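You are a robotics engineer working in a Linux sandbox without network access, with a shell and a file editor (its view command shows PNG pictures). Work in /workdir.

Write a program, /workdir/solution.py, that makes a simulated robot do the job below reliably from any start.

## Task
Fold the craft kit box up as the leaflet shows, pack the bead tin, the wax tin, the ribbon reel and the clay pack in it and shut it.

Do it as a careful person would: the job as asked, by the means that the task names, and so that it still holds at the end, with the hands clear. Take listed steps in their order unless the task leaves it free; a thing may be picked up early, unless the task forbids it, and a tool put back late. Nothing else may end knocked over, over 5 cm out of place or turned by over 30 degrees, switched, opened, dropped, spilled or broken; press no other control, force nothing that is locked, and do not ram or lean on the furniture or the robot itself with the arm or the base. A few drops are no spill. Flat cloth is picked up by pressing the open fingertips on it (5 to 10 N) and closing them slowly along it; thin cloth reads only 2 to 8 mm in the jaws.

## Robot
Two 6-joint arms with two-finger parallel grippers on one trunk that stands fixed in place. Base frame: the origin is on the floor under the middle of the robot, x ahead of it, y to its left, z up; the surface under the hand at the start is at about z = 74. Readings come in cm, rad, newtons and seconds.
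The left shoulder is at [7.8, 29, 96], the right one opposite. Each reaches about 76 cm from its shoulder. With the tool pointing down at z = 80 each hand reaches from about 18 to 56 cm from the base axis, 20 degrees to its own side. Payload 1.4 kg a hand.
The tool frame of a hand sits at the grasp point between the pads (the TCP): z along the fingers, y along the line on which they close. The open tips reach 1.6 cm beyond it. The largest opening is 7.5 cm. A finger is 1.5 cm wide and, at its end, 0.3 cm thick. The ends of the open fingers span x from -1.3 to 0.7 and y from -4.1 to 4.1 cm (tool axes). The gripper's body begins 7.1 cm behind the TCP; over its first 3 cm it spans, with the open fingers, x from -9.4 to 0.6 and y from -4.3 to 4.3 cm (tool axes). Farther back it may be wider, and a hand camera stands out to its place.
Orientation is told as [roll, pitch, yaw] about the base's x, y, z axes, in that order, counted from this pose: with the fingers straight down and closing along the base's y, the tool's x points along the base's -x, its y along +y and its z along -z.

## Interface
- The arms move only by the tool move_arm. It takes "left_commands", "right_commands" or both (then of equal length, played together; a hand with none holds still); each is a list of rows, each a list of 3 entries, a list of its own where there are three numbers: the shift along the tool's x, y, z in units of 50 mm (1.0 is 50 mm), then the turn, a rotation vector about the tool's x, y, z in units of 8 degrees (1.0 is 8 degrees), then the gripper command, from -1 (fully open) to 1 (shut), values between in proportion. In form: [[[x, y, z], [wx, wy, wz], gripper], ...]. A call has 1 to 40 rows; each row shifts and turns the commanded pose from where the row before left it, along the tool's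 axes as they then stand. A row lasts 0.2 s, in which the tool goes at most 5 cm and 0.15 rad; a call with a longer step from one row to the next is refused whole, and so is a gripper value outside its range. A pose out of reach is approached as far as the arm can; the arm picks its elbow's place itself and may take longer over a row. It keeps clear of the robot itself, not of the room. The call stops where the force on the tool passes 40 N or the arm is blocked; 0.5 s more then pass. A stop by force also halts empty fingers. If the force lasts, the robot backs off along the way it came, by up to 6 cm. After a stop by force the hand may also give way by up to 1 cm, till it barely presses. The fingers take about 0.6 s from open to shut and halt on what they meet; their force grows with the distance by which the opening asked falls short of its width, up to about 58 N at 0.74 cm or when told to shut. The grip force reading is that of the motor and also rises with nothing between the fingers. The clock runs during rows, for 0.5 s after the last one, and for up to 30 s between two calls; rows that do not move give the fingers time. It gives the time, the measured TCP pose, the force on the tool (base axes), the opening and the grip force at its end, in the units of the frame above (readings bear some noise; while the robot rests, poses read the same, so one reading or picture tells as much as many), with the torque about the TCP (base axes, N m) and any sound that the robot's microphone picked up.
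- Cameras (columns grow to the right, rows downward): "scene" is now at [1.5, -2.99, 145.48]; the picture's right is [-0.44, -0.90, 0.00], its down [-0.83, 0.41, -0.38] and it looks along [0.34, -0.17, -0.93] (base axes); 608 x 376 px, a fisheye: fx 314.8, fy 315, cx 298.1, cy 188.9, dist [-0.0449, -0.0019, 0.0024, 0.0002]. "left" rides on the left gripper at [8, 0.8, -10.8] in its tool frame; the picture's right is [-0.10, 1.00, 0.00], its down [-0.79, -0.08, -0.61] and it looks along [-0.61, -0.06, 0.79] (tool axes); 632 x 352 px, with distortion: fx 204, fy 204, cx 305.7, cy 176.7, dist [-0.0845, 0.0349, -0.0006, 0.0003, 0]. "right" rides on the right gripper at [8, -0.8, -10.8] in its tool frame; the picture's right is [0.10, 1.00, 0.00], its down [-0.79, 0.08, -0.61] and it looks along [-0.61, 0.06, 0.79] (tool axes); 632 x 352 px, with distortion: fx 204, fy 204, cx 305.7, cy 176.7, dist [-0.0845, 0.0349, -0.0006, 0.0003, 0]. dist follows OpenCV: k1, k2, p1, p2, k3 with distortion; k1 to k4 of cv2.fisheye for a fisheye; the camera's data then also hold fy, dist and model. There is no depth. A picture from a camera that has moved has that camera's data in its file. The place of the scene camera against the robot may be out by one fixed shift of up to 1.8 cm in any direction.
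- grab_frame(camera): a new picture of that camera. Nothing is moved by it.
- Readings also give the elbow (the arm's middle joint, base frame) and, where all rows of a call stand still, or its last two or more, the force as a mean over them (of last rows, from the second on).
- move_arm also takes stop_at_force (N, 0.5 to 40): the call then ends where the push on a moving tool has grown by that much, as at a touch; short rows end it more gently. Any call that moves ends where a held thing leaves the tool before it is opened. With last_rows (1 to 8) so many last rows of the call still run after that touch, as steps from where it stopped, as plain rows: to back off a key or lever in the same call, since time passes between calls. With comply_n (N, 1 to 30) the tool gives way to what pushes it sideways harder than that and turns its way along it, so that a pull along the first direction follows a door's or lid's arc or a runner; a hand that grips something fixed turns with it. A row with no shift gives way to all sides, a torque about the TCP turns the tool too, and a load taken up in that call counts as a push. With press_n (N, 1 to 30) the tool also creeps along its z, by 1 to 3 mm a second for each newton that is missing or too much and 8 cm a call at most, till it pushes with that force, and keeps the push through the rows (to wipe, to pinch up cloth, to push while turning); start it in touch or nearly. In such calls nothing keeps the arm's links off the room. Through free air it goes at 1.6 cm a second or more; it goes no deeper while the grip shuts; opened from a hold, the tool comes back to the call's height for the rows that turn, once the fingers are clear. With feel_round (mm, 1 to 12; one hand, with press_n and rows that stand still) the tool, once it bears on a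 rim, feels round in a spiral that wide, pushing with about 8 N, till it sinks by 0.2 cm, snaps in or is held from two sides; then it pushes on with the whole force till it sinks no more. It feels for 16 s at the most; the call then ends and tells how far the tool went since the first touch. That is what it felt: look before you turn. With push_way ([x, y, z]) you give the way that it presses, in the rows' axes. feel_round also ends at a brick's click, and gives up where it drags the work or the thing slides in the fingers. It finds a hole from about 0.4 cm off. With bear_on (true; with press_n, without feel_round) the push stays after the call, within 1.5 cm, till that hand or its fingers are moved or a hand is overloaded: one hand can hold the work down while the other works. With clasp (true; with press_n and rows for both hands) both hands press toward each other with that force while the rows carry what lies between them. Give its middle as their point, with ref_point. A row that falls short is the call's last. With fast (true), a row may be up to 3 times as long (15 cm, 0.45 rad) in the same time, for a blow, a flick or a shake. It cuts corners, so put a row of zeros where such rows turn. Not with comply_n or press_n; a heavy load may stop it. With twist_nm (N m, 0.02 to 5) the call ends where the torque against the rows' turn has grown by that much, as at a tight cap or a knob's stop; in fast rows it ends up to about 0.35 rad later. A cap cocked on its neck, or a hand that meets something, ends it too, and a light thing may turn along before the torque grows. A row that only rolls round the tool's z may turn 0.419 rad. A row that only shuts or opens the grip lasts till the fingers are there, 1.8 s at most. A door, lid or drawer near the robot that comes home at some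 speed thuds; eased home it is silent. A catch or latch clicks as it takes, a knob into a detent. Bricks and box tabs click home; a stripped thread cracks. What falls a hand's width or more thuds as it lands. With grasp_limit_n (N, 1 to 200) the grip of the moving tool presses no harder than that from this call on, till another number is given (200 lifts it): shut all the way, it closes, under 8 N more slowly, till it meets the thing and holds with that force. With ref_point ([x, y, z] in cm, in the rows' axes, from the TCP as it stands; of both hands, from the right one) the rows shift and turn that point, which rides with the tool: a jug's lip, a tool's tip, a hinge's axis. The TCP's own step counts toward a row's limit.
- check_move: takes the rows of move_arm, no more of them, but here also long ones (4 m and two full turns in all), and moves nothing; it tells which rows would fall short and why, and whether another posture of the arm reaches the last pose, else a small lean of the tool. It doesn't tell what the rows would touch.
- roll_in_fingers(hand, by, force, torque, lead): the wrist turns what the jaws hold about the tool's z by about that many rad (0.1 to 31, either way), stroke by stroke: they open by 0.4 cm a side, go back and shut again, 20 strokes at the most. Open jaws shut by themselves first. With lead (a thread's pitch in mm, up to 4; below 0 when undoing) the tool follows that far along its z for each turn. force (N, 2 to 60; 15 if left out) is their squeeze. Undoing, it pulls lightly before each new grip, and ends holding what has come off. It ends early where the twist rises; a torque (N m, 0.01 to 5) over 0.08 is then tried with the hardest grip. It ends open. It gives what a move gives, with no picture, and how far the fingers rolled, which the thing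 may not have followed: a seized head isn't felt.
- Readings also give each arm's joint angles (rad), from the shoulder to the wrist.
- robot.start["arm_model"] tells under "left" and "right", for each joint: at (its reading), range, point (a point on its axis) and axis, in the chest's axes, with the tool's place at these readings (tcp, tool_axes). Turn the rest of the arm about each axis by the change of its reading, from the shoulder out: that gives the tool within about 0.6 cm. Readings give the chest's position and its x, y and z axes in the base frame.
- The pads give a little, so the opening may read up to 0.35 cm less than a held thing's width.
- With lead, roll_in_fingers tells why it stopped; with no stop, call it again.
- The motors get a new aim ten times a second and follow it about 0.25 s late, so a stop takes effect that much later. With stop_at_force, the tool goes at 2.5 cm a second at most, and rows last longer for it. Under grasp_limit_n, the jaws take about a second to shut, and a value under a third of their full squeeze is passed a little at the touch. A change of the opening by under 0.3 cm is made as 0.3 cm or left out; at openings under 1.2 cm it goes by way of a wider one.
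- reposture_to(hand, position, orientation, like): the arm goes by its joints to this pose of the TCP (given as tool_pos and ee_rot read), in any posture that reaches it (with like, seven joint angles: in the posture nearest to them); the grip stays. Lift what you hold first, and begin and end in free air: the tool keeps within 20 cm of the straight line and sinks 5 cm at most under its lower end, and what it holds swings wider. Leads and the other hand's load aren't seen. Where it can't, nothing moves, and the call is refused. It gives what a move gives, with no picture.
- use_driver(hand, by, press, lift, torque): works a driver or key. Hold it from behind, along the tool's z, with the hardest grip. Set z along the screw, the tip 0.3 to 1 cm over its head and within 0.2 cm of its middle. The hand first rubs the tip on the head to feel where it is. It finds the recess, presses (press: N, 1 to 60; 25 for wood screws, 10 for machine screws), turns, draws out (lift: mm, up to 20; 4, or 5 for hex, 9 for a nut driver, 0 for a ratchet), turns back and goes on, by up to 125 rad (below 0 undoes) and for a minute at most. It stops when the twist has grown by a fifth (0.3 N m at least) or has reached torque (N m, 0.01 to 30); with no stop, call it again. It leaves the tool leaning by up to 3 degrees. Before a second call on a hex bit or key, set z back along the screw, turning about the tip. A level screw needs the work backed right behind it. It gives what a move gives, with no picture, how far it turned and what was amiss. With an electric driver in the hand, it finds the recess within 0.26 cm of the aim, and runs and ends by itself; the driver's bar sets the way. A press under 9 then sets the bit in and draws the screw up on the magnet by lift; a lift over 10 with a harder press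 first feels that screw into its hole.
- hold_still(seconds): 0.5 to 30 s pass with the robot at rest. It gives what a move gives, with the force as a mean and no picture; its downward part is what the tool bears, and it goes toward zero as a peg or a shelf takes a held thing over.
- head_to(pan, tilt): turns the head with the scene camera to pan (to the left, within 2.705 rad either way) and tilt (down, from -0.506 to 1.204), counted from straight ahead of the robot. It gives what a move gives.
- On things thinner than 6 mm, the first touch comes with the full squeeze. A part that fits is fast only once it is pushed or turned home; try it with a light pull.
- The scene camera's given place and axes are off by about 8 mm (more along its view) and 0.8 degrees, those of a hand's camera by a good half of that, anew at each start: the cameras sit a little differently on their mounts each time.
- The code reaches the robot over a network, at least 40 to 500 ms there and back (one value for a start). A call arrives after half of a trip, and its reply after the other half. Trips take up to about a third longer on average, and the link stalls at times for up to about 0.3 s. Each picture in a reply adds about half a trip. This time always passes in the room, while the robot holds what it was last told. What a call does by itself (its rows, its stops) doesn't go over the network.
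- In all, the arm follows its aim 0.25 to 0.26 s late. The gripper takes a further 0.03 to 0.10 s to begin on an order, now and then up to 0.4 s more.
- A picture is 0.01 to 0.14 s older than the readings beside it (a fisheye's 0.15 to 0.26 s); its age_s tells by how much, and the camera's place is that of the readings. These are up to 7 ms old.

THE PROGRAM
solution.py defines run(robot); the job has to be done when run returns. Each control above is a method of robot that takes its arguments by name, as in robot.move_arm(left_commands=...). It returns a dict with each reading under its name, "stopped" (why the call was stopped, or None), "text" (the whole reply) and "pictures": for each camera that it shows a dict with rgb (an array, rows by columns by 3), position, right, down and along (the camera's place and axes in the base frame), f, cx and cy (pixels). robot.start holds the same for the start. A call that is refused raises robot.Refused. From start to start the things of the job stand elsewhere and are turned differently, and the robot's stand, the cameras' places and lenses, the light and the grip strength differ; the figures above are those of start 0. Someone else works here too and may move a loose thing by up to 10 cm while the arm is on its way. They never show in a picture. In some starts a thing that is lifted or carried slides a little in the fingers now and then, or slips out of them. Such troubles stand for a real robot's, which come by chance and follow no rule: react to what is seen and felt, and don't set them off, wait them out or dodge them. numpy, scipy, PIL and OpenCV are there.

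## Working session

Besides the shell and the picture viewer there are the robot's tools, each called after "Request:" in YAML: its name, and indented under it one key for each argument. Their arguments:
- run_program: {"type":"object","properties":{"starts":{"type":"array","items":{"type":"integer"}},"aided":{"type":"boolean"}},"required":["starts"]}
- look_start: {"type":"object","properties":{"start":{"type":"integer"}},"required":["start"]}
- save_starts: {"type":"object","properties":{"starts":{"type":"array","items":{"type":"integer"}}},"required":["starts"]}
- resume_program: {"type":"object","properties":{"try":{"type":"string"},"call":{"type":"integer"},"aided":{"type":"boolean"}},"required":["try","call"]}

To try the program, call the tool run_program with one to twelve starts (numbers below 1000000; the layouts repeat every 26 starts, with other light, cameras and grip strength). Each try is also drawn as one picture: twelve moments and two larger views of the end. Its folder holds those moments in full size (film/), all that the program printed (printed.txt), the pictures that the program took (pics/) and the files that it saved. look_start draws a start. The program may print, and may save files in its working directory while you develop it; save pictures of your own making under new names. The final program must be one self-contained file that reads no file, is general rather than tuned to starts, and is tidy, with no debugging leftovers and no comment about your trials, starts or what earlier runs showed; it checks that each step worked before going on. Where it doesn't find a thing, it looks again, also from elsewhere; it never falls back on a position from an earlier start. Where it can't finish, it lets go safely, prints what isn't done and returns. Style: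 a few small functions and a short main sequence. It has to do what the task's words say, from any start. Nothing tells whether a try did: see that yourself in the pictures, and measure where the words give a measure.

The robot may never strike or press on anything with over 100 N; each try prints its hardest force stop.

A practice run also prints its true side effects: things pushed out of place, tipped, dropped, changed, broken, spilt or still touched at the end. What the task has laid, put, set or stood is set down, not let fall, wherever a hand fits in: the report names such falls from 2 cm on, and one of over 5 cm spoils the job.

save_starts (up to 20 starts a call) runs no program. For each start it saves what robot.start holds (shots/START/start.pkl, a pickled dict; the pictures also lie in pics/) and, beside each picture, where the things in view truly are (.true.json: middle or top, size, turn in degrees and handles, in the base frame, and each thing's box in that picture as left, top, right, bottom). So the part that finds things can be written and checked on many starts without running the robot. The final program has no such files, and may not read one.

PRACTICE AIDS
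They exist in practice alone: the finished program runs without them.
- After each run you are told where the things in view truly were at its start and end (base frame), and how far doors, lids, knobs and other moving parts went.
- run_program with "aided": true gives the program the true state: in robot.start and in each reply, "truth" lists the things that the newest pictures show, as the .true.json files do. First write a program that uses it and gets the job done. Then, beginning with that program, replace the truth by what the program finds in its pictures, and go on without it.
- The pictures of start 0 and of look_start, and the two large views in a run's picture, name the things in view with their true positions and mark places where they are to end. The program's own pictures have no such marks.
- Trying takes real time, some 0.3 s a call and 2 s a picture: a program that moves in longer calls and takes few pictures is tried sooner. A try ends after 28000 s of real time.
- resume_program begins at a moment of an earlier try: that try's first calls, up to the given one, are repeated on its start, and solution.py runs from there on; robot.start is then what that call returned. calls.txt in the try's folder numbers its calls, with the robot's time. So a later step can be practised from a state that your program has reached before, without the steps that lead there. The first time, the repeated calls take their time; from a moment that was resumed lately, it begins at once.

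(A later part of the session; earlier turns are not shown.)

```bash
cd /workdir; awk '$1>=293 && $1<=322' runs/059_start7/moves.txt | cut -c1-200; echo; awk '$1>=250 && $1<=268' runs/059_start11/moves.txt | cut -c1-200; echo; awk '$1>=250 && $1<=262' runs/059_start9/moves.txt | cut -c1-200
```

```text
294 l rows 10 t749.4 at 43.2,14.8,78.3 miss 0.7,0.2,0.3 lead -0.7,-0.1,-0.5 4 deg want 0,0,0 F -1,1,1 w0.2/0.0 g54 [46.2 5.9 y39 t16] B-4
295 r rows 7 t751.8 at 32.4,-9.3,81.2 miss -0.6,-0.5,-0.5 lead 0.0,0.2,-0.3 1 deg want 0,0,0 F 0,1,-0 w0.0/0.0 g38 [46.2 5.9 y39 t16] 
296 l rows 22 t757.2 at 42.5,14.4,76.5 miss 0.8,0.4,0.1 lead -0.6,-0.5,0.3 2 deg want 0,0,0 F 3,1,2 w0.2/0.0 g54 [46.7 6.5 y42] F64 T8 I6 B0 lfe88
296 r rows 22 t757.2 at 40.8,-2.9,82.4 miss 0.2,-0.5,-0.1 lead 1.5,1.6,1.1 5 deg want 2,1,0 F -2,-2,0 w0.0/0.0 g38 [46.7 6.5 y42] 
297 l rows 5 t759.2 at 42.5,14.5,76.3 miss 0.8,0.6,-0.1 lead -2.5,1.2,-3.6 7 deg want 0,0,-18 F 3,3,17 w0.2/0.0 g54 [46.7 6.5 y43] F66
301 r rows 5 t764.0 at 43.6,0.3,82.8 miss 0.6,-0.6,0.1 lead 0.6,1.4,0.2 2 deg want 2,2,-1 F -4,-4,2 w0.0/0.0 g38 [46.7 6.5 y43] F91 T13 I10 lfe90 lw2 RS82 rfe91
302 r rows 1 t765.1 at 43.6,0.3,82.8 miss 0.5,-0.6,0.1 lead 0.1,1.9,0.2 3 deg want 2,3,-1 F -2,-5,2 w0.0/0.0 g37 [46.7 6.5 y43] 
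303 r rows 1 t766.4 at 43.5,0.4,82.8 miss 0.5,-0.5,0.1 lead -0.3,2.3,0.1 4 deg want 1,4,-1 F -1,-6,3 w0.0/0.0 g38 [46.7 6.5 y43] 
304 r rows 1 t767.6 at 43.4,0.5,82.8 miss 0.4,-0.4,0.1 lead -0.6,2.6,0.1 5 deg want 1,5,-2 F -1,-6,3 w0.0/0.0 g38 [46.7 6.5 y43] 
305 r rows 2 t769.1 at 44.3,1.7,82.1 miss 0.3,0.0,-0.0 lead -1.1,0.9,-1.3 3 deg want 1,4,-3 F -1,-2,3 w3.0/3.0 g0 [46.7 6.5 y43] T36 I13 lfe93 rfe94
306 r rows 2 t770.5 at 45.1,2.6,81.5 miss 0.4,0.3,0.3 lead -2.0,-0.6,-2.6 5 deg want 1,3,-4 F 0,-1,4 w6.0/6.0 g1 [46.7 6.5 y43] T52 rfe97
307 r rows 1 t771.7 at 45.1,2.6,81.5 miss 0.4,0.3,0.3 lead -2.4,-0.9,-2.8 6 deg want 0,2,-4 F 1,-1,4 w6.0/6.0 g1 [46.7 6.5 y43] 
308 r rows 1 t772.9 at 45.1,2.6,81.4 miss 0.4,0.3,0.2 lead -2.7,-1.1,-3.0 7 deg want -1,2,-3 F 1,-0,4 w6.0/6.0 g1 [46.7 6.5 y43] lfe90
309 r rows 1 t774.0 at 45.1,2.6,81.4 miss 0.4,0.3,0.2 lead -3.1,-1.4,-3.2 8 deg want -1,1,-3 F 1,-0,3 w6.0/6.0 g1 [46.7 6.5 y43] 
310 r rows 2 t775.4 at 45.2,2.7,79.8 miss 0.0,0.0,-0.2 lead -2.8,-1.5,-3.1 8 deg want -1,0,-4 F 1,-0,3 w6.5/6.5 g1 [46.7 6.5 y43] F88 T78 RS87 rfe95
311 r rows 2 t777.3 at 45.1,2.6,78.5 miss -0.2,-0.1,-0.2 lead -2.9,-1.9,-3.0 9 deg want -2,-0,-4 F 0,0,3 w6.0/6.0 g1 [46.7 6.5 y42] T92 RS89 rfe91
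312 r rows 3 t778.9 at 44.3,1.9,76.9 miss -0.6,-0.6,-0.4 lead -3.4,-2.4,-2.9 10 deg want -3,-2,-4 F 1,-0,4 w4.6/4.4 g2 [46.6 6.4 y42] T96 I37
313 r rows 1 t780.2 at 44.3,1.9,76.8 miss -0.7,-0.7,-0.5 lead -2.8,-1.8,-2.6 8 deg want -2,-1,-4 F 0,0,4 w4.6/4.4 g1 [46.6 6.4 y42] I40 rfe90
314 r rows 1 t781.4 at 44.3,1.9,76.9 miss -0.7,-0.6,-0.5 lead -2.1,-1.3,-2.3 6 deg want -2,-0,-4 F -1,-2,4 w4.6/4.4 g1 [46.6 6.4 y42] 
315 r rows 1 t782.6 at 44.5,2.0,76.9 miss -0.5,-0.5,-0.4 lead -1.6,-0.9,-2.1 5 deg want -1,0,-4 F -1,0,4 w4.6/4.4 g1 [46.6 6.4 y42] 
316 r rows 2 t784.0 at 44.2,1.8,76.5 miss -0.1,-0.1,0.1 lead -2.7,-1.9,-2.3 8 deg want -2,-1,-3 F 0,-0,3 w3.4/3.4 g1 [46.6 6.4 y42] I45
317 r rows 5 t786.7 at 42.8,0.5,76.2 miss -0.1,-0.2,1.0 lead 0.2,0.3,-0.4 1 deg want 0,0,0 F -1,-0,3 w2.2/2.2 g2 [46.6 6.4 y42] I63
320 l rows 2 t790.7 at 42.7,14.3,76.5 miss 0.0,0.0,0.0 lead -0.0,-0.0,-0.0 0 deg want 0,0,0 F 0,-0,-1 w4.0/4.0 g0 [46.6 6.4 y42] 
321 l rows 5 t792.7 at 43.1,14.2,86.1 miss 0.4,-0.1,0.1 lead -0.1,-0.0,1.1 1 deg want 0,0,0 F 0,-0,-0 w4.0/4.0 g0 [46.6 6.4 y42] 
322 r rows 2 t794.3 at 43.0,0.7,76.2 miss 0.2,0.1,0.0 lead -0.2,-0.1,-0.0 1 deg want 0,0,0 F -0,1,1 w4.2/4.2 g0 [46.5 6.3 y42] T90 I52

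252 r rows 4 t541.1 at 43.6,14.7,83.1 miss -0.3,0.1,0.4 lead 1.8,-0.7,-0.8 3 deg want 3,0,-1 F -4,-2,2 w0.0/0.0 g42 [50.3 18.2 y3] F91 T10 lfe90 RS79 rfe91
253 r rows 1 t541.9 at 43.6,14.7,83.1 miss -0.3,0.0,0.3 lead 2.0,-0.9,-1.1 3 deg want 4,1,-2 F -5,-1,2 w0.0/0.0 g42 [50.3 18.2 y3] I9
254 r rows 2 t542.9 at 45.5,14.7,82.7 miss 0.3,0.0,0.5 lead 0.4,-1.8,-3.0 4 deg want 4,1,-3 F -2,0,3 w3.0/3.0 g0 [50.3 18.2 y3] T32 I14 lfe92 rfe95
255 r rows 1 t543.7 at 45.5,14.7,82.6 miss 0.3,0.1,0.4 lead 0.1,-2.0,-3.3 5 deg want 4,1,-4 F -2,0,4 w3.0/3.0 g1 [50.3 18.2 y3] T34
256 r rows 1 t544.6 at 45.5,14.8,82.5 miss 0.3,0.1,0.4 lead -0.3,-2.1,-3.6 6 deg want 4,1,-4 F -1,0,3 w3.0/3.0 g0 [50.3 18.2 y3] 
257 r rows 1 t545.4 at 45.5,14.7,82.4 miss 0.3,0.1,0.2 lead -0.6,-2.1,-3.8 6 deg want 3,1,-5 F -0,-1,4 w3.0/3.0 g1 [50.3 18.2 y3] T36
258 r rows 2 t546.4 at 46.2,14.8,81.7 miss 0.1,0.1,0.5 lead -1.5,-2.5,-4.7 8 deg want 2,1,-5 F -1,-0,7 w6.0/6.0 g1 [50.3 18.2 y3] T44 I20 rfe97
259 r rows 2 t547.4 at 46.7,14.9,80.1 miss 0.0,0.2,0.2 lead -2.0,-2.4,-4.5 9 deg want 1,0,-5 F 0,0,4 w6.3/6.5 g1 [50.3 18.2 y3] F89 T66 lfe90 RS85
260 r rows 2 t549.0 at 46.5,15.0,78.7 miss -0.3,0.2,-0.0 lead -2.4,-2.4,-4.1 9 deg want -0,0,-5 F -1,-0,3 w6.1/6.0 g2 [50.3 18.2 y3] T84 RS89 rfe94
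261 r rows 3 t550.5 at 45.4,15.1,77.1 miss -1.1,0.3,-0.3 lead -3.1,-2.6,-4.1 10 deg want -3,0,-5 F 1,-1,4 w4.4/4.4 g2 [50.2 18.2 y3] T94 I40 rfe91
262 r rows 1 t551.2 at 45.5,14.9,77.1 miss -0.9,0.2,-0.3 lead -2.3,-2.7,-4.0 9 deg want -1,-0,-5 F 0,0,4 w4.4/4.4 g1 [50.2 18.2 y3] 
263 r rows 1 t552.1 at 45.7,14.8,77.1 miss -0.7,0.1,-0.3 lead -1.7,-2.7,-3.8 8 deg want -0,-0,-5 F 0,-1,4 w4.4/4.4 g0 [50.2 18.2 y3] 
264 r rows 1 t553.0 at 45.9,14.6,77.0 miss -0.5,-0.1,-0.3 lead -1.3,-2.5,-3.6 7 deg want 1,-0,-5 F 0,-0,3 w4.4/4.4 g1 [50.2 18.2 y3] 
265 r rows 2 t554.0 at 45.3,14.8,76.6 miss -0.3,0.1,0.1 lead -2.5,-2.0,-3.3 9 deg want -2,-0,-4 F -0,-1,4 w3.3/3.4 g2 [50.2 18.2 y2] T96 I48
266 r rows 5 t556.3 at 43.4,14.8,76.3 miss -0.4,0.2,1.1 lead 0.4,0.1,-0.4 1 deg want 0,0,0 F -1,0,1 w2.1/2.2 g5 [50.2 18.2 y2] I64

250 l rows 5 t541.5 at 49.2,21.6,76.1 miss -0.6,0.4,-0.3 lead -5.3,0.7,-5.4 12 deg want 0,0,-18 F 1,-0,22 w0.2/0.0 g50 [48.7 14.1 y11] 
251 r rows 17 t545.6 at 30.7,6.1,87.3 miss -0.3,-0.0,-0.5 lead 0.1,-0.3,-0.6 1 deg want 0,0,0 F -1,-0,-0 w0.0/0.0 g37 [48.7 14.1 y11] 
253 l rows 10 t548.5 at 51.2,21.3,77.7 miss 0.4,-0.0,-0.4 lead -0.6,0.1,0.0 2 deg want 0,0,0 F -1,0,0 w0.2/0.0 g50 [51.9 13.3 y10 t13] B-8 LS86
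254 r rows 7 t550.5 at 30.5,6.1,81.2 miss -0.3,-0.4,-0.5 lead -0.0,-0.2,-0.6 1 deg want 0,0,0 F 0,0,0 w0.0/0.0 g37 [50.2 13.5 y10 t14] B0 LS89
255 l rows 22 t555.7 at 50.7,21.0,77.5 miss 0.8,-0.2,1.0 lead -0.6,0.0,-0.4 2 deg want 0,0,0 F 1,1,3 w0.2/0.0 g51 [47.9 13.9 y11] 
255 r rows 22 t555.7 at 41.7,8.2,83.4 miss 1.1,0.2,0.9 lead 0.6,0.5,-0.0 1 deg want 2,0,0 F -2,-1,0 w0.0/0.0 g37 [47.9 13.9 y11] 
256 l rows 5 t557.3 at 48.7,21.5,76.1 miss -1.2,0.3,-0.3 lead -3.8,0.6,-4.0 9 deg want 0,0,-18 F -3,1,16 w0.2/0.0 g50 [48.1 13.9 y11] LS91
260 r rows 3 t559.3 at 44.3,8.5,83.4 miss 1.3,-0.2,0.7 lead 0.2,-0.0,-0.7 2 deg want 3,0,-1 F -2,-1,1 w0.0/0.0 g37 [48.1 13.9 y11] 
261 r rows 1 t560.1 at 43.6,8.5,83.0 miss 0.6,-0.1,0.2 lead -0.2,0.1,-0.9 2 deg want 1,1,-1 F -0,-1,-0 w0.0/0.0 g37 [48.1 13.9 y11] 
262 r rows 1 t560.9 at 43.2,8.7,82.8 miss 0.2,0.1,0.0 lead -0.3,-0.0,-1.0 2 deg want -0,0,-1 F -0,-1,0 w0.0/0.0 g36 [48.1 13.9 y11] 
```

```bash
cd /workdir; awk '$1>=266 && $1<=303' runs/059_start11/moves.txt | cut -c1-200; grep "   look" runs/059_start11/log.txt | tail -22
```

```text
266 r rows 5 t556.3 at 43.4,14.8,76.3 miss -0.4,0.2,1.1 lead 0.4,0.1,-0.4 1 deg want 0,0,0 F -1,0,1 w2.1/2.2 g5 [50.2 18.2 y2] I64
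269 l rows 2 t559.1 at 51.7,26.8,76.6 miss 0.0,0.0,0.0 lead -0.0,-0.0,-0.0 0 deg want 0,0,0 F -0,-0,-1 w4.0/4.0 g0 [50.2 18.2 y2] rfe90
270 l rows 5 t560.8 at 51.8,26.8,86.0 miss 0.1,0.1,-0.0 lead 0.2,-0.1,1.3 1 deg want 0,0,0 F -0,0,-1 w4.0/4.0 g0 [50.2 18.2 y2] 
271 r rows 2 t562.0 at 43.5,14.9,76.4 miss 0.1,0.1,0.0 lead -0.1,-0.1,-0.0 0 deg want 0,0,0 F 0,1,1 w4.2/4.2 g0 [50.1 18.2 y2] T91 I53
272 r rows 5 t563.6 at 43.6,15.0,84.9 miss 0.2,0.2,-1.1 lead -0.2,-0.1,2.0 1 deg want 0,0,0 F 0,-0,-1 w4.2/4.2 g0 [51.1 18.3 y2] F51 T56 I35 LS80 lfe83 RS81 rfe82
273 l rows 9 t566.1 at 28.8,28.0,98.2 miss -0.2,0.0,0.2 lead -0.6,-0.1,-0.1 1 deg want 0,0,0 F 1,0,1 w4.0/4.0 g0 [51.1 18.3 y2] 
274 r rows 24 t571.5 at 28.5,-28.0,98.0 miss -0.5,0.0,0.0 lead -0.3,-0.3,0.1 1 deg want 0,0,0 F 1,1,-0 w4.2/4.2 g0 [51.1 18.3 y2] 
276 l rows 11 t576.7 at 48.9,27.0,82.1 miss 0.3,0.1,-0.4 lead 0.4,-0.0,-0.1 1 deg want 0,0,0 F -1,-1,-0 w4.0/4.0 g0 [51.1 18.3 y2] 
278 l rows 9 t580.0 at 48.7,26.9,76.2 miss 0.0,-0.1,-0.2 lead -0.6,0.0,-1.0 1 deg want 0,0,0 F 1,-0,4 w0.2/0.0 g57 [51.1 18.4 y3] LS84
279 l rows 17 t584.0 at 40.9,19.5,76.3 miss 0.1,0.1,-0.2 lead 0.0,-0.2,0.5 1 deg want 0,0,0 F 2,0,0 w0.2/0.0 g57 [46.2 12.6 y23] 
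280 l rows 9 t586.6 at 40.6,19.8,82.4 miss 0.1,-0.1,-0.1 lead 0.4,0.2,1.1 1 deg want 0,0,0 F 0,-0,-1 w3.0/3.0 g0 [46.2 12.6 y23] LS80
283 l rows 8 t589.7 at 28.8,28.0,98.1 miss -0.2,0.0,0.1 lead -0.6,0.4,-0.0 1 deg want 0,0,0 F 0,-0,-0 w3.0/3.0 g0 [46.2 12.6 y23] 
284 r rows 13 t592.9 at 45.8,2.8,82.2 miss -0.1,0.3,-0.1 lead 0.5,0.2,-0.4 1 deg want 0,0,0 F -1,-1,-0 w4.2/4.0 g0 [46.2 12.6 y23] 
286 r rows 9 t596.3 at 46.5,3.0,76.5 miss -0.1,-0.0,0.0 lead -0.3,-0.2,-1.4 1 deg want 0,0,0 F -1,-2,3 w0.2/0.0 g57 [46.4 12.3 y22] RS92 rfe89
287 r rows 8 t598.7 at 44.8,2.7,81.6 miss -0.3,-0.2,-0.6 lead -0.1,-0.1,1.2 1 deg want 0,0,0 F 2,2,-0 w3.0/3.0 g0 [46.4 12.3 y22] RS81 rfe82
288 r rows 12 t601.8 at 28.6,-28.2,97.9 miss -0.4,-0.2,-0.1 lead -0.5,0.1,0.3 1 deg want 0,0,0 F 2,-1,0 w3.0/3.0 g0 [46.4 12.3 y22] 
289 l rows 9 t604.5 at 43.6,20.5,81.9 miss -0.2,-0.0,-0.4 lead -0.2,0.1,-0.7 1 deg want 0,0,0 F 0,0,-0 w4.0/4.0 g0 [46.4 12.3 y22] 
291 l rows 9 t607.8 at 44.6,20.8,76.2 miss -0.0,0.1,-0.2 lead -0.6,0.2,-0.9 1 deg want 0,0,0 F 1,0,4 w0.2/0.0 g57 [46.3 12.3 y22] F49 LS90 lfe87
292 l rows 5 t609.4 at 44.4,20.9,76.0 miss -0.2,0.2,-0.4 lead -5.1,1.2,-4.4 11 deg want 0,0,-18 F 2,1,20 w0.2/0.0 g57 [46.3 12.3 y22] 
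293 r rows 19 t613.9 at 37.0,4.9,82.6 miss -0.5,-0.2,-0.4 lead 0.1,-0.2,-0.8 1 deg want 0,0,0 F -0,0,0 w7.5/7.5 g0 [46.3 12.3 y22] 
295 l rows 6 t616.0 at 44.6,20.9,76.2 miss -0.1,0.2,-0.2 lead -0.4,0.1,-0.8 1 deg want 0,0,0 F -3,-0,6 w0.2/0.0 g57 [46.3 12.3 y22] 
296 r rows 8 t618.2 at 38.1,5.6,78.4 miss 0.9,0.3,2.0 lead -1.3,-0.7,-3.3 5 deg want 0,0,0 F -7,-6,12 w7.5/7.5 g0 [47.3 13.5 y25] F44 T80 I29
297 l rows 7 t620.4 at 46.3,22.1,76.7 miss 1.6,1.4,0.3 lead -2.0,-1.0,-1.2 6 deg want 0,0,0 F 3,4,6 w0.2/0.0 g57 [49.0 14.2 y27 t3] F25 T70 B-4 lfe84
297 r rows 7 t620.4 at 39.3,5.4,77.2 miss -0.6,-0.9,-0.6 lead 2.5,1.5,2.3 7 deg want 4,1,0 F -8,-6,5 w7.5/7.5 g0 [49.0 14.2 y27 t3] 
298 l rows 5 t622.0 at 46.1,22.2,76.0 miss 1.4,1.5,-0.4 lead -6.6,-0.1,-4.3 14 deg want 0,0,-18 F 4,4,16 w0.2/0.0 g57 [49.1 14.2 y28] T75 B0
302 r rows 4 t625.1 at 46.1,8.9,81.0 miss 2.5,1.4,3.2 lead -0.1,-0.3,-1.4 2 deg want 4,2,0 F -2,-1,2 w5.4/5.2 g0 [49.1 14.3 y28] F66 T64 I37 lfe88 rfe88
   look 79 r True -0.2,-0.4,0.2,0.0 {'F': '29/20', 'I': '46/35'}
   look 80 rls True 0.2,-0.3,0.1,0.0 {'F': '84/25', 'T': '57/67', 'I': '46/37'}
   look 81 lrs True -0.0,-0.2,-0.6,0.0 {'F': '45/13', 'T': '3/46', 'I': '-1/28', 'rfe': '83/58'}
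   look 82 r True 0.0,-0.4,0.1,0.0 {'F': '46/13', 'I': '0/28', 'rfe': '83/58'}
   look 83 l True -0.1,-0.3,0.4,0.0 {'F': '46/13', 'I': '0/29', 'rfe': '83/59'}
   look 84 r True -0.2,-0.5,0.3,0.0 {'F': '46/13', 'I': '-2/29', 'rfe': '83/59'}
   look 85 rls True -0.3,-0.4,0.2,0.0 {'F': '53/19', 'I': '0/31', 'rfe': '83/59'}
   look 86 lrs True -0.1,-0.1,0.1,0.0 {'F': '44/12', 'T': '4/46', 'I': '-1/27', 'LS': '90/79', 'RS': '83/75', 'rfe': '83/55'}
   look 87 r True -0.0,-0.3,0.3,0.0 {'F': '44/12', 'I': '-1/27', 'LS': '89/79', 'RS': '82/75', 'rfe': '83/55'}
   look 88 l True -0.2,-0.1,0.0,0.0 {'F': '44/12', 'I': '-1/28', 'LS': '89/79', 'rfe': '83/56'}
   look 89 r True -0.0,-0.5,0.4,0.0 {'F': '44/13', 'I': '-2/28', 'rfe': '83/56'}
   look 90 rls True -0.2,-0.4,-0.3,0.0 {'F': '53/19', 'I': '0/31', 'rfe': '83/56'}
   look 91 lrs True 0.0,-0.1,-0.2,0.0 {'F': '31/12', 'T': '10/46', 'I': '9/27', 'LS': '90/79', 'RS': '81/71', 'rfe': '83/55'}
   look 92 r True 0.0,-0.2,-0.2,0.0 {'F': '31/12', 'I': '9/27', 'LS': '90/79', 'RS': '80/71', 'rfe': '83/55'}
   look 93 l True -0.1,-0.3,-0.3,0.0 {'F': '31/12', 'I': '9/27', 'LS': '90/79', 'rfe': '83/56'}
   look 94 r False 0.2,-0.7,1.7,0.0 {'F': '31/13', 'I': '9/27', 'rfe': '83/56'}
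   look 95 sr True -0.0,-0.2,0.0,0.0 {'F': '31/13', 'I': '9/27', 'rfe': '83/56'}
   look 96 rls True 0.4,-0.3,0.3,0.0 {'F': '79/17', 'T': '11/50', 'I': '12/29', 'rfe': '83/56'}
   look 97 lrs True -0.6,-0.2,0.3,0.0 {'F': '24/12', 'I': '15/29', 'LS': '87/79', 'rfe': '83/55'}
   look 98 r True -0.6,-0.3,0.2,0.0 {'F': '22/12', 'I': '17/29', 'LS': '87/79', 'rfe': '83/55'}
   look 99 l True -0.7,-0.3,0.1,0.0 {'F': '21/12', 'I': '18/29', 'LS': '86/79', 'rfe': '83/56'}
   look 100 r True -0.5,-0.6,-0.1,0.0 {'F': '21/13', 'I': '18/29', 'rfe': '83/56'}
```

```bash
cd /workdir; cat dev/p5_5pack.py dev/p5_6shut.py
```

```text
# ---------------------------------------------------------------- packing

# A supply's hue beside the tray's grey (log of red over green and of green over blue), how far down its flank has that hue,
# its length and width, and the grip that it bears.
Supply = namedtuple('Supply', 'name hue flank length width grip')
SUPPLIES = [Supply('bead tin', (0, 0), 0, 4.8, 4.8, 9), Supply('wax tin', (0.18, 0.52), 1.6, 4.2, 4.2, 9),
            Supply('ribbon reel', (0.42, -0.07), 0.6, 5, 5, 9), Supply('clay pack', (0.43, 0.34), 1.6, 5.6, 3.8, 5)]
SLOTS = [(3.5, 3.4), (3.5, -3.4), (-2.6, 3.4), (-2.6, -3.4)]
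CELL, DRAW = 0.2, 3.9


def grid(half):
    return np.dstack(np.meshgrid(*[np.arange(-half, half + CELL / 2, CELL)] * 2, 0)[:3])


def stencil(supply, yaw, slant):
    """Weights that add up the supply's top and flank, as seen at this slant, and take off a band round them."""
    u, v, _ = np.moveaxis(np.abs([(grid(6) + depth * slant) @ turn(2, yaw) for depth in np.linspace(0, supply.flank, 3)]), -1, 0)
    out = np.hypot(u, v) - supply.width / 2 if supply.length == supply.width else np.maximum(u - supply.length / 2, v - supply.width / 2)
    inside, band = out.min(0) < -0.1, np.abs(out.min(0) - 0.5) < 0.5
    return (inside / inside.sum() - band / band.sum()).astype(np.float32)


def find_supply(view, grey, supply, around, span):
    """How clearly a supply shows near a place, and a frame that lies where and as it does."""
    points = grid(span + 4) + vec(around.x, around.y, TABLE + 2.2)
    red, green, blue = np.moveaxis(np.log(view.sample(points, cv2.GaussianBlur(view.rgb, (0, 0), 0.7)) + 10) - grey, -1, 0)
    tolerance = 0.33 if any(supply.hue) else np.minimum(0.03 + (red + green + blue) / 5, 0.3)
    like = np.clip(tolerance - np.hypot(red - green - supply.hue[0], green - blue - supply.hue[1]), 0, 0.22).astype(np.float32)
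    for operation, size in ((cv2.MORPH_CLOSE, 9), (cv2.MORPH_TOPHAT, 37)):
        like = cv2.morphologyEx(like, operation, cv2.getStructuringElement(cv2.MORPH_ELLIPSE, (size, size)))
    like *= view.sample(points, view.unhidden(margin=-0.3))
    yaws = range(0, 180 if supply.length > supply.width else 1, 10)
    slant = np.clip((around.origin - view.eye) / (view.eye[2] - TABLE - 1.3), -1.3, 1.3) * (1, 1, 0)
    scores = np.array([cv2.filter2D(like, -1, stencil(supply, yaw, slant)) for yaw in yaws]) * (np.linalg.norm(grid(span + 4), axis=-1) < span)
    turned, *cell = np.unravel_index(scores.argmax(), scores.shape)
    return scores.max(), Box(*points[tuple(cell)][:2], yaws[turned])


def beside(points, spots):
    """How far points are from supplies that lie at these spots."""
    return np.min([np.maximum(np.hypot(points[..., 0] - x, points[..., 1] - y) - 2.5, points[..., 2] - TABLE - 2.2) for x, y in [(0, 999), *spots]], 0)


def astride(u, v, z, pitch, heading, width, push=0):
    """Jaws round a supply that lies at u, v, their ends so far over its ground."""
    x = np.interp(pitch, (-30, 0, 45), (-1.3, -0.5, 0.7))
    low = max((corner - x) * np.sin(np.radians(pitch)) for corner in (-1.3, 0.7))
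    return Box(0, 0, 0).way(vec(u, v, z + low + 0.35), pose(pitch, heading=heading), width, (0, 0, -push), vec(x, 0, 1.6))


def pickings(supply, avoid):
    """From a place with a good view down to a supply, and up again."""
    options, oblong = [], supply.length > supply.width
    for heading, (pitch, short) in product(range(0, 360, 15), [*product((-25, -12, 0, 10, 20, 30, 38, 45), [0]), *[(45, 1)] * oblong]):
        askew, endwise = oblong * abs((heading + 45) % 90 - 45), oblong and 45 < heading % 180 < 135
        if askew + short <= 15 * (not endwise):
            back = -turn(2, heading)[:2, 0]
            ways = [astride(*max(pitch - 20, 0) / 4 * back, 8 + max(pitch, 0) / 10, min(pitch, 32), heading, OPEN)]
            ways += [astride(*(short + z * max(pitch, 0) / 130) * back, z, pitch, heading, OPEN, push) for z, push in ((4, 0), (0, 2.5), (4, 0))]
            options.append((abs(pitch - 10) / 4 + askew + 12 * endwise + 15 * short, ways, (pitch, supply.length if endwise else supply.width)))
    return Moves(options, avoid, tray=False)


def layings(box, supply, pick, free):
    """From above the box down to a free slot, and up again; the hand is pitched much as it was when it took the supply."""
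    (held, size), options = pick.notes, []
    headings = [a for a in range(0, 360, 15) if supply.length == supply.width or abs((a + 45) % 90 - 45) <= 15]
    for slot, heading, pitch in product(free, headings, held + np.arange(-24, 17, 8)):
        steps = (8, 0, 0), (0, 0, 3), (0, size + 0.8, 1), (8, size + 0.8, 0)
        askew = (supply.length > supply.width) * (heading % 90 > 0)
        options.append((abs(pitch - held) ** 2 / 30 + 8 * askew, [astride(*slot, z, pitch, heading, width, push) for z, width, push in steps], slot))
    return Moves(options, lambda balls: np.minimum(box.distance(balls, WALLS), beside(balls, set(SLOTS) - set(free))), sides=(pick.arm.side,))


def tray_hooks(heading):
    """Shut fingers inside the tray's rim draw it against this heading."""
    rim = 9.8 / np.abs(turn(2, heading)[:2, 0]).max()
    steps = (2, 9, 0, 0), (2, 0, 0, 3), (0, 0, 1.5, 3), (-DRAW, 0, 3, 3), (1 - DRAW, 1, 0, 0), (1 - DRAW, 6, 0, 0)
    return Moves([(pitch / 4, [astride(*(inside - rim) * turn(2, heading)[:2, 0], z, pitch, heading, 0)._replace(force=turn(2, heading) @ vec(-pull, 0, -push))
                               for inside, z, pull, push in steps], None) for pitch in (15, 25, 35)], tray=False)


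class Packer:
    """Takes the supplies into the box one by one."""

    def __init__(self, job):
        self.job, self.rig, self.greys, self.free, self.drawn = job, job.rig, {}, list(SLOTS), False
        self.spots = dict.fromkeys(SUPPLIES, Box(*job.room.tray))

    def sighted(self, view, supply, span):
        """Looks for a supply round where it was; tells whether it is there."""
        floor = put(self.job.room.tray, np.array(list(product(range(-8, 9, 2), range(-8, 9, 2), [TABLE + 0.4]))))
        colours = view.sample(floor[None], view.rgb)[0][view.sample(floor[None], view.unhidden(self.job.box.rim()))[0] > 0.9]
        if len(colours) >= 30:
            self.greys[view.camera] = np.log(np.median(colours, 0) + 10)
        grey = self.greys.get(view.camera, self.greys.get('scene'))
        score, spot = find_supply(view, grey, supply, self.spots[supply], span) if grey is not None else (0, None)
        if score > 0.09:
            self.spots[supply] = spot
        return score > 0.09

    def seek(self, supplies):
        """Finds supplies with one camera after the other, ever farther from where they were."""
        for arm in self.rig.arms:
            self.job.park(arm)
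        for span, camera in product((10, 18, 32), ('scene', 'right', 'left')):
            view = self.job.sight.view(camera)
            if not (supplies := [supply for supply in supplies if not self.sighted(view, supply, span)]):
                return
        raise Failed(f'the {supplies[0].name} was not found')

    def picks(self, supply):
        """The good plans for taking a supply, one for each arm and pitch, the cheapest first."""
        spot, box = self.spots[supply], self.job.box
        others = [(other.x, other.y) for other in self.spots.values() if other is not spot]
        others += [box.world((*slot, 0))[:2] for slot in SLOTS if slot not in self.free]
        world = lambda balls: spot.world(balls - TABLE * Z)
        moves = pickings(supply, lambda balls: np.minimum(box.distance(world(balls), WALLS), beside(world(balls), others)))
        plans = sorted((plan.crowded() for arm in self.rig.arms for plan in moves.plans(arm, [spot], self.job.room, 40)), key=lambda plan: plan.cost)
        return [plan for i, plan in enumerate(plans)
                if plan.cost < plans[0].cost + 20 and not any(other.arm is plan.arm and other.notes == plan.notes for other in plans[:i])]

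    def plan_carry(self, supply, picks):
        """The pick that goes best with laying the supply into the box, and the plan for that."""
        box, shape = self.job.box, self.job.box.moved()
        lays = [layings(shape, supply, pick, self.free) for pick in picks]
        costs = [pick.cost + min(lay.best([pick.arm], [box], self.job.room).cost, 30 + max(20 - pick.notes[0], 0)) for pick, lay in zip(picks, lays)]
        spread = shape.folded(front=0, back=0, **dict.fromkeys(SIDES.values(), 0))
        return picks[np.argmin(costs)], *self.job.arrange(lays[np.argmin(costs)], shapes=[spread], content=20)

    def draw_tray(self, spot):
        """Draws the tray a little nearer, to bring its far corner within reach."""
        room, self.drawn = self.job.room, True
        arm = min(self.rig.arms, key=lambda arm: np.hypot(spot.x - 6, spot.y - 30 * arm.side))
        heading = np.degrees(np.arctan2(spot.y - 30 * arm.side, spot.x - 6))
        plan = tray_hooks(heading - room.tray[2]).best([arm], [Box(*room.tray)], room)
        self.job.park(self.rig.other(arm))
        self.job.travel(arm, plan.at(Box(*room.tray))[0]._replace(width=OPEN))
        if (tray := find_tray(self.job.sight.view(arm.name), room.tray[:, None] + np.outer((3, 3, 9), (-1, 1)))) is not None:
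            room.tray = tray
        arm.go(*plan.at(Box(*room.tray)), step=0.8)
        room.tray = room.tray - DRAW * turn(2, heading)[:, 0]

    def pick_up(self, supply, plan):
        """Looks from close by and takes a supply; gives the ways that led to it, or None if it has moved or is missed."""
        arm, before = plan.arm, self.spots[supply]
        self.job.park(self.rig.other(arm))
        self.job.travel(arm, plan.at(before)[0])
        if not self.sighted(self.job.sight.view(arm.name), supply, 3):
            return None
        spot = self.spots[supply]
        turned = (spot.yaw - before.yaw + 90) % 180 - 90
        if abs(turned) > 30:
            return None
        _, *ways = plan.at(Box(spot.x, spot.y, before.yaw + turned))
        arm.go(*ways[:2], step=1.3)
        if not self.holds(arm, supply, plan.notes[1]):
            return self.job.let_go(arm)
        return ways

    def holds(self, arm, supply, size):
        arm.grip(0, supply.grip, still=4)
        return abs(arm.width() - size) < 0.8

    def lay_down(self, supply, plan, size, source):
        """Tells whether the supply has got into its slot; if it cannot, it is put back."""
        arm = plan.arm
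        for attempt in range(3):
            with suppress(Halted):
                arm.go(lifted(source[2]._replace(width=0) if attempt == 0 else arm.way, 4), step=1.3)
                _, down, opened, up = self.job.approach(plan, berth=3.5)
                arm.go(down, step=1.2)
                if arm.miss()[2] > -1.2 - 0.4 * attempt and arm.width() > size - 0.8:
                    arm.go(opened, step=9, still=2)
                    arm.go(up, step=1.5)
                    return True
            if not self.holds(arm, supply, size):
                self.spots[supply] = Box(*arm.point()[:2], 0)
                return False
        self.job.travel(arm, source[0]._replace(width=0), berth=3.5)
        arm.go(source[1]._replace(width=0), source[1], source[2])
        return False

    def pack(self, supply):
        for _ in range(8):
            try:
                spot, picks = self.spots[supply], self.picks(supply)
                inside, far = self.job.box.local(spot.origin)[:2], np.hypot(spot.x - 6, abs(spot.y) - 30) > 61
                if picks[0].cost > 60 and np.abs(inside).max() < 7:
                    return self.free.remove(min(self.free, key=lambda slot: np.linalg.norm(inside - slot)))
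                if picks[0].cost > 35 and far and not self.drawn and np.abs(within(self.job.room.tray, spot.origin)).max() < 10:
                    self.draw_tray(spot)
                elif picks[0].cost > 500:
                    raise Failed(f'the {supply.name} is out of reach')
                else:
                    pick, lay = self.plan_carry(supply, picks)
                    if (source := self.pick_up(supply, pick)) and self.lay_down(supply, lay, pick.notes[1], source):
                        return self.free.remove(lay.notes)
            except Halted:
                self.job.withdraw()
            self.seek(self.spots)
        raise Failed(f'the {supply.name} is not packed')


def pack_supplies(job):
    packer = Packer(job)
    packer.seek(SUPPLIES)
    while packer.spots:
        supply = min(packer.spots, key=lambda supply: packer.picks(supply)[0].cost - 4 * (supply.length - supply.width))
        packer.pack(supply)
        del packer.spots[supply]
    job.room.heap = 0.5


# ---------------------------------------------------------------- shutting the lid

# The creases of the back and of the lid, how far from its crease the lid is pushed (beyond 14: by its edge), and how hard.
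SWING = [(45, 0, 15, 0.3), (60, 1, 15, 0.5), (75, 3, 15, 0.8), (88, 6, 15, 1), (90, 18, 11.5, 1.5), (90, 32, 9, 2), (90, 45, 7, 2.5), (90, 58, 7, 3)]
HOME = [(90, 78, 7, 0), (90, 81, 11, 0), (90, 90, 11, 14)]
# The creases of the lid and of the tuck, and the pushes on them: the tuck is bent, and then goes down behind the front wall.
TUCK_IN = [(58, 42, 3, 0), (58, 52, 3, 1.5), (58, 68, 3, 3), (59, 85, 3.5, 4.5), (61, 106, 4, 5),
           (66, 108, 4, 5), (72, 108, 5, 5), (77, 106, 12, 5), (83, 106, 16, 4)]
BENDING, LOWERING = slice(-12, -7), slice(-8, -3)
# The corners of the shut fingers at their end and a little behind it.
END, FLANK = (np.array(list(product((x, 0.7), (-y, y), [z]))) for x, y, z in ((-1.3, 0.3, 1.6), (-3.7, 0.85, -0.8)))


def swing(box):
    """The rows of SWING from where the lid stands."""
    back, lid = box.angles['back'], box.angles['lid']
    rows = [(max(row[0], back), max(row[1], min(lid, 58)), *row[2:]) for row in SWING if sum(row[:2]) > min(back + lid + 5, 140)]
    return [(back, lid, rows[0][2], 0)] + rows


def lid_push(R, shape, r, push, drag=0):
    """The flank of the shut fingers pushes the lid by its edge or its tuck, or their end pushes its face and drags it forward."""
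    at, axes = shape.on('lid', 12.45 + min(r, 14.3), 0, -CARD / 2), shape.frame('lid')[0]
    corners, towards = (FLANK, vec(-1, 0, 0)) if r > 14 else (END, axes[:, 2])
    if r > 14:
        u, _, z = shape.on('tuck', 30.8, 0) - at
        at[0] += max(u + z * overhang(R), 0)
    return Box(0, 0, 0).way(at, R, 0, axes @ (drag, 0, push), corners[np.argmax(corners @ (R @ DOWN).T @ towards)])


def overhang(R):
    return 0.23 * abs(R[0, 1]) - R[0, 2] / R[2, 2]


def lid_pushes(box):
    """The drag on the lid keeps the box from sliding off under the push on the tuck."""
    rows = swing(box) + [(90, lid, 7, push, against / 2) for lid, _, push, against in TUCK_IN[:1] * 2 + TUCK_IN] + HOME
    shapes, options = [(box.folded(back=back, lid=lid), *rest) for back, lid, *rest in rows], []
    for heading, pitch, first, last in product(range(-90, 91, 30), (-12, 0, 12, 24), (-15, 0, 15), (0, 12, 24)):
        turns = turn(1, np.interp([sum(row[:2]) for row in rows], (45, 130), (first, last))) @ pose(pitch, heading=heading)
        ways = [lid_push(R, *shape) for shape, R in zip(shapes, turns)]
        start = ways[0]._replace(at=ways[0].at + vec(2.5, 0, 0))
        cost = 60 * max(overhang(turns[0]) - 0.25, 0) + 0.15 * (abs(pitch) + abs(last - 12))
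        options.append((cost, [start._replace(at=start.at + 8 * Z), start] + ways, (heading, pitch, first, last)))
    return Moves(options)


def tuck_guides(box):
    """Shut fingers keep the box from sliding while the lid swings up, and then steer the tuck in behind the front wall."""
    edges = [(box.folded(back=90, lid=lid, tuck=tuck).on('tuck', 30.8, 0, -CARD / 2), push) for lid, tuck, _, push in TUCK_IN]
    aside = (-12, edges[0][0][2] - 2, 22, 0)
    steps = [(-11, 11, 22, 0), (-10, 3.6, 35, 0)] + [(-8.2, 3.6, 35, 0)] * len(swing(box)) + [(-12, 4, 35, 0), aside]
    steps += [(min(u - 0.3, -5.7), max(z - 2, 5.2), 22, push) for (u, _, z), push in edges] + [aside] * len(HOME)
    return Moves([(abs(slant) / 5, [box.way(vec(u, 0, z), turn(1, -lean) @ turn(0, slant) @ turn(2, 90 * flip), 0, (push, 0, 0))
                                    for u, z, lean, push in steps], (flip, slant)) for flip, slant in product((1, -1), range(-30, 31, 10))], abreast=True)


def swing_up(job, guide, push):
    guide.arm.go(*job.approach(guide)[1:3], grasp_limit_n=200)
    push.arm.go(*job.approach(push, alone=False)[1:BENDING.start])
    job.sight.expect(job.box.folded(back=90, lid=58), place=0.6, back=3, lid=4, tuck=8)
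    job.look(guide.arm, push.arm)


def tuck_in(job, guide, push):
    """The tuck is in when the lid goes down; if it stays high, the tuck stands on the wall and is bent again."""
    guiding, pushing, part = guide.at(job.box), push.at(job.box), BENDING
    guide.arm.go(*guiding[part.start - 2:part.start])
    for _ in range(3):
        job.rig.play({guide.arm: guiding[part], push.arm: pushing[part]}, step=0.7)
        job.sight.expect(job.box.folded(back=90, lid=61, tuck=102), place=0.7, lid=4, tuck=8)
        job.look(guide.arm, push.arm)
        guiding, part = guide.at(job.box), slice(LOWERING.start, LOWERING.start + 1)
        more = 1.5 * np.clip((guiding[part][0].at - guide.arm.point()) @ job.box.R[:, 0], 0, 1.5) * job.box.R[:, 0]
        job.rig.play({guide.arm: [way._replace(force=way.force + more) for way in guiding[LOWERING]], push.arm: pushing[LOWERING]}, step=0.7)
        if push.arm.miss()[2] > -0.6:
            return
    push.arm.go(pushing[BENDING.start])
    raise Halted('the tuck does not go in')


def press_home(job, guide, push):
    """The lid is let go between two presses, in case the tuck has caught on a supply."""
    free = guide.arm.way._replace(force=np.zeros(3))
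    job.rig.play({guide.arm: [free], push.arm: [push.arm.way._replace(force=-16 * Z)]})
    guide.arm.go(guide.at(job.box)[-1])
    push.arm.go(*push.at(job.box)[-len(HOME):], still=3)
    push.arm.go(lifted(push.arm.way, 0), lifted(push.arm.way, 16))


def shut_lid(job):
    def work():
        shape = job.box.moved()
        plans = job.arrange(lid_pushes(shape), helper=tuck_guides(shape))
        try:
            for stage in (swing_up, tuck_in, press_home):
                stage(job, *plans)
        finally:
            job.sight.expect(guesses=[dict(back=55, lid=50, tuck=60), dict(back=90, lid=75, tuck=100), dict(back=88, lid=91, tuck=88)],
                             place=0.8, back=5, lid=6, tuck=6)
        for arm in job.rig.arms:
            job.park(arm)

    job.complete('the lid is not shut', lambda: job.box.angles['back'] + job.box.angles['lid'] > 173, work, 5)
```

```bash
cd /workdir; for s in 23 14; do echo "=== $s"; sed -n '/== tuck/,$p' runs/059_start$s/log.txt | cut -c1-200 | head -70; done
```

```text
=== 23
== tuck c508 t1221 real 1366
== down c508 t1221 real 1366
   look 108 l True -1.1,-0.3,0.1,0.0 {'I': '99/92', 'lw': '89/66'}
   look 109 ls True -1.2,-0.3,0.6,0.0 {'I': '99/92', 'lw': '88/66'}
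   slide l11 29,33,-92 34,12,-22 34,13,-21
   sighted 519 left clay pack 3 True 43.2,-20.1,110.0 true 43.8,-19.1,75.3 y106
 pick c521 clay pack l7 (38, 3.8) True w3.9
   look 111 l True -1.2,-0.1,0.4,0.0 {'I': '99/92', 'lw': '88/66'}
 lay c527 clay pack (3.5, 3.4) True
   sighted 530 right bead tin 3 True 30.6,-13.7,0.0 true 32.0,-12.5,75.3 y106
 pick c532 bead tin r0 (10, 4.8) True w4.6
   look 113 r False -2.5,0.5,0.4,0.0 {'I': '99/92'}
   look 114 sr True -1.0,-0.4,0.7,0.0 {'I': '99/92'}
 lay c539 bead tin (3.5, -3.4) True
   sighted 541 right wax tin 3 True 33.4,-22.9,0.0 true 34.6,-21.7,75.3 y106
 pick c543 wax tin r0 (10, 4.2) True w4.0
   STOP 545 stopped in row 20 (right hand): the held thing left the tool; the commanded pose is now the measured one
 lay c546 wax tin (-2.6, -3.4) False
   sighted 550 left wax tin 3 True 30.6,10.7,0.0 true 31.6,11.3,75.2 y42
 pick c552 wax tin l6 (-12, 4.2) True w4.1
   look 118 l True -0.9,-0.4,-0.3,0.0 {'T': '82/89', 'I': '99/89'}
 lay c558 wax tin (-2.6, -3.4) True
   sighted 561 right ribbon reel 3 True 39.4,-10.9,0.0 true 41.1,-9.4,75.3 y103
 pick c563 ribbon reel r2 (20, 5) True w4.5
   look 120 r True -1.0,-0.3,0.1,0.0 {'T': '82/89', 'I': '98/89', 'lw': '88/66'}
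   look 121 r True -1.0,-0.3,0.4,0.0 {'T': '82/89', 'I': '98/89', 'lw': '88/66'}
 lay c574 ribbon reel (-2.6, 3.4) True
   items 1.5,-2.8,1.2 -3.2,-2.5,1.2 -4.2,5.3,3.0 -1.2,5.6,1.2
== pack c576 t1391 real 1510
   look 122 l True -0.7,-0.5,-0.0,0.0 {'T': '83/89', 'I': '98/89'}
   look 123 ls True -1.0,-0.4,-0.5,0.0 {'I': '98/89'}
   slide l0 35,12,-21 40,9,-81 39,9,-82
   plans l4:(1,20) r2:(60,0,0,24)
   look 124 l True -0.8,-0.4,-0.5,0.0 {'I': '98/89'}
   look 125 r True -1.0,-0.5,-0.5,0.0 {'I': '98/89', 'lfe': '82/89', 'lw': '88/66'}
   look 126 lrs True -1.0,-0.5,-1.0,0.0 {'I': '97/89', 'L': '57/43', 'lfe': '82/89', 'lw': '88/62', 'rbe': '84/90'}
 swung c593 [40.2 9.8 y-81] T89 I90 B91 L43 lbe92 lw62 rbe91
   look 127 lrs True -1.1,-0.3,0.1,0.0 {'I': '97/89'}
   look 128 lrs True -0.9,-0.3,-0.7,0.0 {'I': '97/89', 'tk': '108/116', 'lw': '88/26'}
 tucked c604 #128 39.3,11.0,-79.7 [40.0 11.5 y-80] L78 tk109 lbe90 lw26
   look 129 s True -1.1,-0.2,0.7,0.0 {'I': '97/89', 'lw': '88/-19'}
 shut c611 t1474 #129 [39.8 11.4 y-80] B88 L91 tk89 lw-20 rbe90
== shut c611 t1474 real 1630
last [39.8 11.4 y-80] 
end real 1631
=== 14
== tuck c477 t1274 real 1379
== down c477 t1274 real 1379
   slide l0 43,8,80 40,12,80 41,12,80
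   sighted 489 right wax tin 3 True 56.4,-2.9,0.0 true 56.4,-2.8,75.3 y57
 pick c491 wax tin r5 (30, 4.2) True w4.1
 lay c497 wax tin (-2.6, -3.4) True
   sighted 500 left bead tin 3 True 61.2,5.1,0.0 true 61.5,5.3,75.3 y57
 pick c502 bead tin l11 (30, 4.8) True w4.7
 lay c508 bead tin (-2.6, 3.4) True
   sighted 511 right clay pack 3 True 64.0,-8.1,60.0 true 64.5,-7.9,75.3 y57
 pick c513 clay pack r25 (45, 3.8) True w4.0
   STOP 514 stopped in row 4 (right hand): the held thing left the tool; the commanded pose is now the measured one
 lay c515 clay pack (3.5, 3.4) False
   sighted 519 right clay pack 3 True 62.8,-8.5,50.0 true 63.2,-8.6,75.3 y46
 pick c521 clay pack r7 (38, 3.8) True w3.9
 lay c527 clay pack (3.5, 3.4) True
 draw c531 [61.2 -0.4 57.9]
FAILED the ribbon reel is out of reach
last [40.4 11.5 y79] 
end real 1506
```

```bash
cd /workdir; for s in 1 4; do echo "=== $s"; sed -n '/== tuck/,$p' runs/059_start$s/log.txt | grep -v "sighted.* 3 True"| cut -c1-200 | head -40; done; head -3 runs/059_start4/log.txt
```

```text
=== 1
== tuck c430 t958 real 1068
== down c430 t958 real 1068
   slide l0 31,3,46 31,9,56 32,9,55
 pick c444 bead tin r5 (30, 4.8) True w4.7
 lay c450 bead tin (3.5, 3.4) True
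 pick c455 ribbon reel l5 (30, 5) True w4.8
 lay c461 ribbon reel (-2.6, -3.4) True
 pick c466 clay pack r11 (45, 3.8) True w3.8
 lay c472 clay pack (3.5, -3.4) True
   slide l0 32,9,54 37,18,64 38,19,63
 pick c485 wax tin r18 (45, 4.2) True w4.1
 lay c491 wax tin (-2.6, 3.4) True
   items 2.9,3.2,1.2 -2.4,3.3,1.2 -3.8,-2.4,1.2 2.0,-3.4,1.2
== pack c493 t1118 real 1208
   plans r6:(-1,30) l7:(0,0,-15,24)
 swung c503 [38.0 17.9 y65] B90 L59 RS89 rbe90
 tucked c509 #111 38.2,18.8,66.3 [37.9 18.8 y76] B87 L85 tk113
 shut c516 t1178 #112 [37.2 17.7 y71] L87 tk91
== shut c516 t1178 real 1278
last [37.2 17.7 y71] 
end real 1279
=== 4
== tuck c403 t1037 real 1147
== down c403 t1037 real 1147
   slide l3 31,35,-70 34,24,-40 34,24,-39
   sighted 414 left clay pack 3 False 31.4,-12.3,160.0 true 31.4,-11.8,75.3 y161
 pick c414 clay pack l14 (20, 5.6) False w7.5
   sighted 418 left clay pack 3 False 31.4,-12.3,160.0 true 31.4,-11.8,75.3 y161
 pick c418 clay pack l14 (20, 5.6) False w7.5
   sighted 422 left clay pack 3 False 31.4,-12.3,160.0 true 31.4,-11.8,75.3 y161
 pick c422 clay pack l14 (20, 5.6) False w7.5
   sighted 426 left clay pack 3 False 31.4,-12.3,160.0 true 31.4,-11.8,75.3 y161
 pick c426 clay pack l14 (20, 5.6) False w7.5
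   sighted 430 left clay pack 3 False 31.4,-12.3,160.0 true 31.4,-11.8,75.3 y161
 pick c430 clay pack l14 (20, 5.6) False w7.5
   sighted 434 left clay pack 3 False 31.4,-12.3,160.0 true 31.4,-11.8,75.3 y161
 pick c434 clay pack l14 (20, 5.6) False w7.5
 pick c440 clay pack l14 (20, 5.6) True w5.6
 lay c446 clay pack (3.5, -3.4) True
 pick c450 bead tin l2 (20, 4.8) True w4.7
 lay c456 bead tin (3.5, 3.4) True
 pick c461 wax tin l0 (10, 4.2) False w3.0
 pick c467 wax tin l2 (20, 4.2) True w4.1
 lay c473 wax tin (-2.6, -3.4) True
 pick c477 ribbon reel l5 (30, 5) True w4.9
 lay c483 ribbon reel (-2.6, 3.4) True
   items 2.1,2.8,1.2 -2.6,-3.7,1.2 -3.8,3.5,1.2 2.3,-3.7,1.2
== pack c485 t1278 real 1337
   slide l0 33,25,-39 34,12,-89 34,13,-89
   plans l2:(1,0) r0:(60,0,0,12)
   look 116 r True 0.4,0.5,1.1,0.0 {'lfe': '81/89'}
   look 117 lrs True 0.1,-0.4,-0.2,0.0 {'lfe': '81/89'}
 swung c502 [33.5 13.8 y-91] B90 L59 lbe90
   look 119 lrs True 0.1,-0.6,-0.4,0.0 {'L': '70/78', 'tk': '102/89'}
   APART 513 -0.2
 tucked c513 #119 33.2,9.6,-93.4 [33.2 8.5 y-95] T88 I92 L94 tk86 RS90 rbe91
   APART 514 0.2
 shut c520 t1367 #120 [32.0 6.1 y-96] B88 tk83 rbe89
== shut c520 t1367 real 1445
last [32.0 6.1 y-96] 
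end real 1446
room [38.  -9.9 69.8] [54.  59.2 -5. ] [38.1 19.3 y0] 
 catch c21 t42 #2 [38.1 19.5 y-1] LS22
 catch c32 t72 #4 [38.3 18.6 y0] LS36
```

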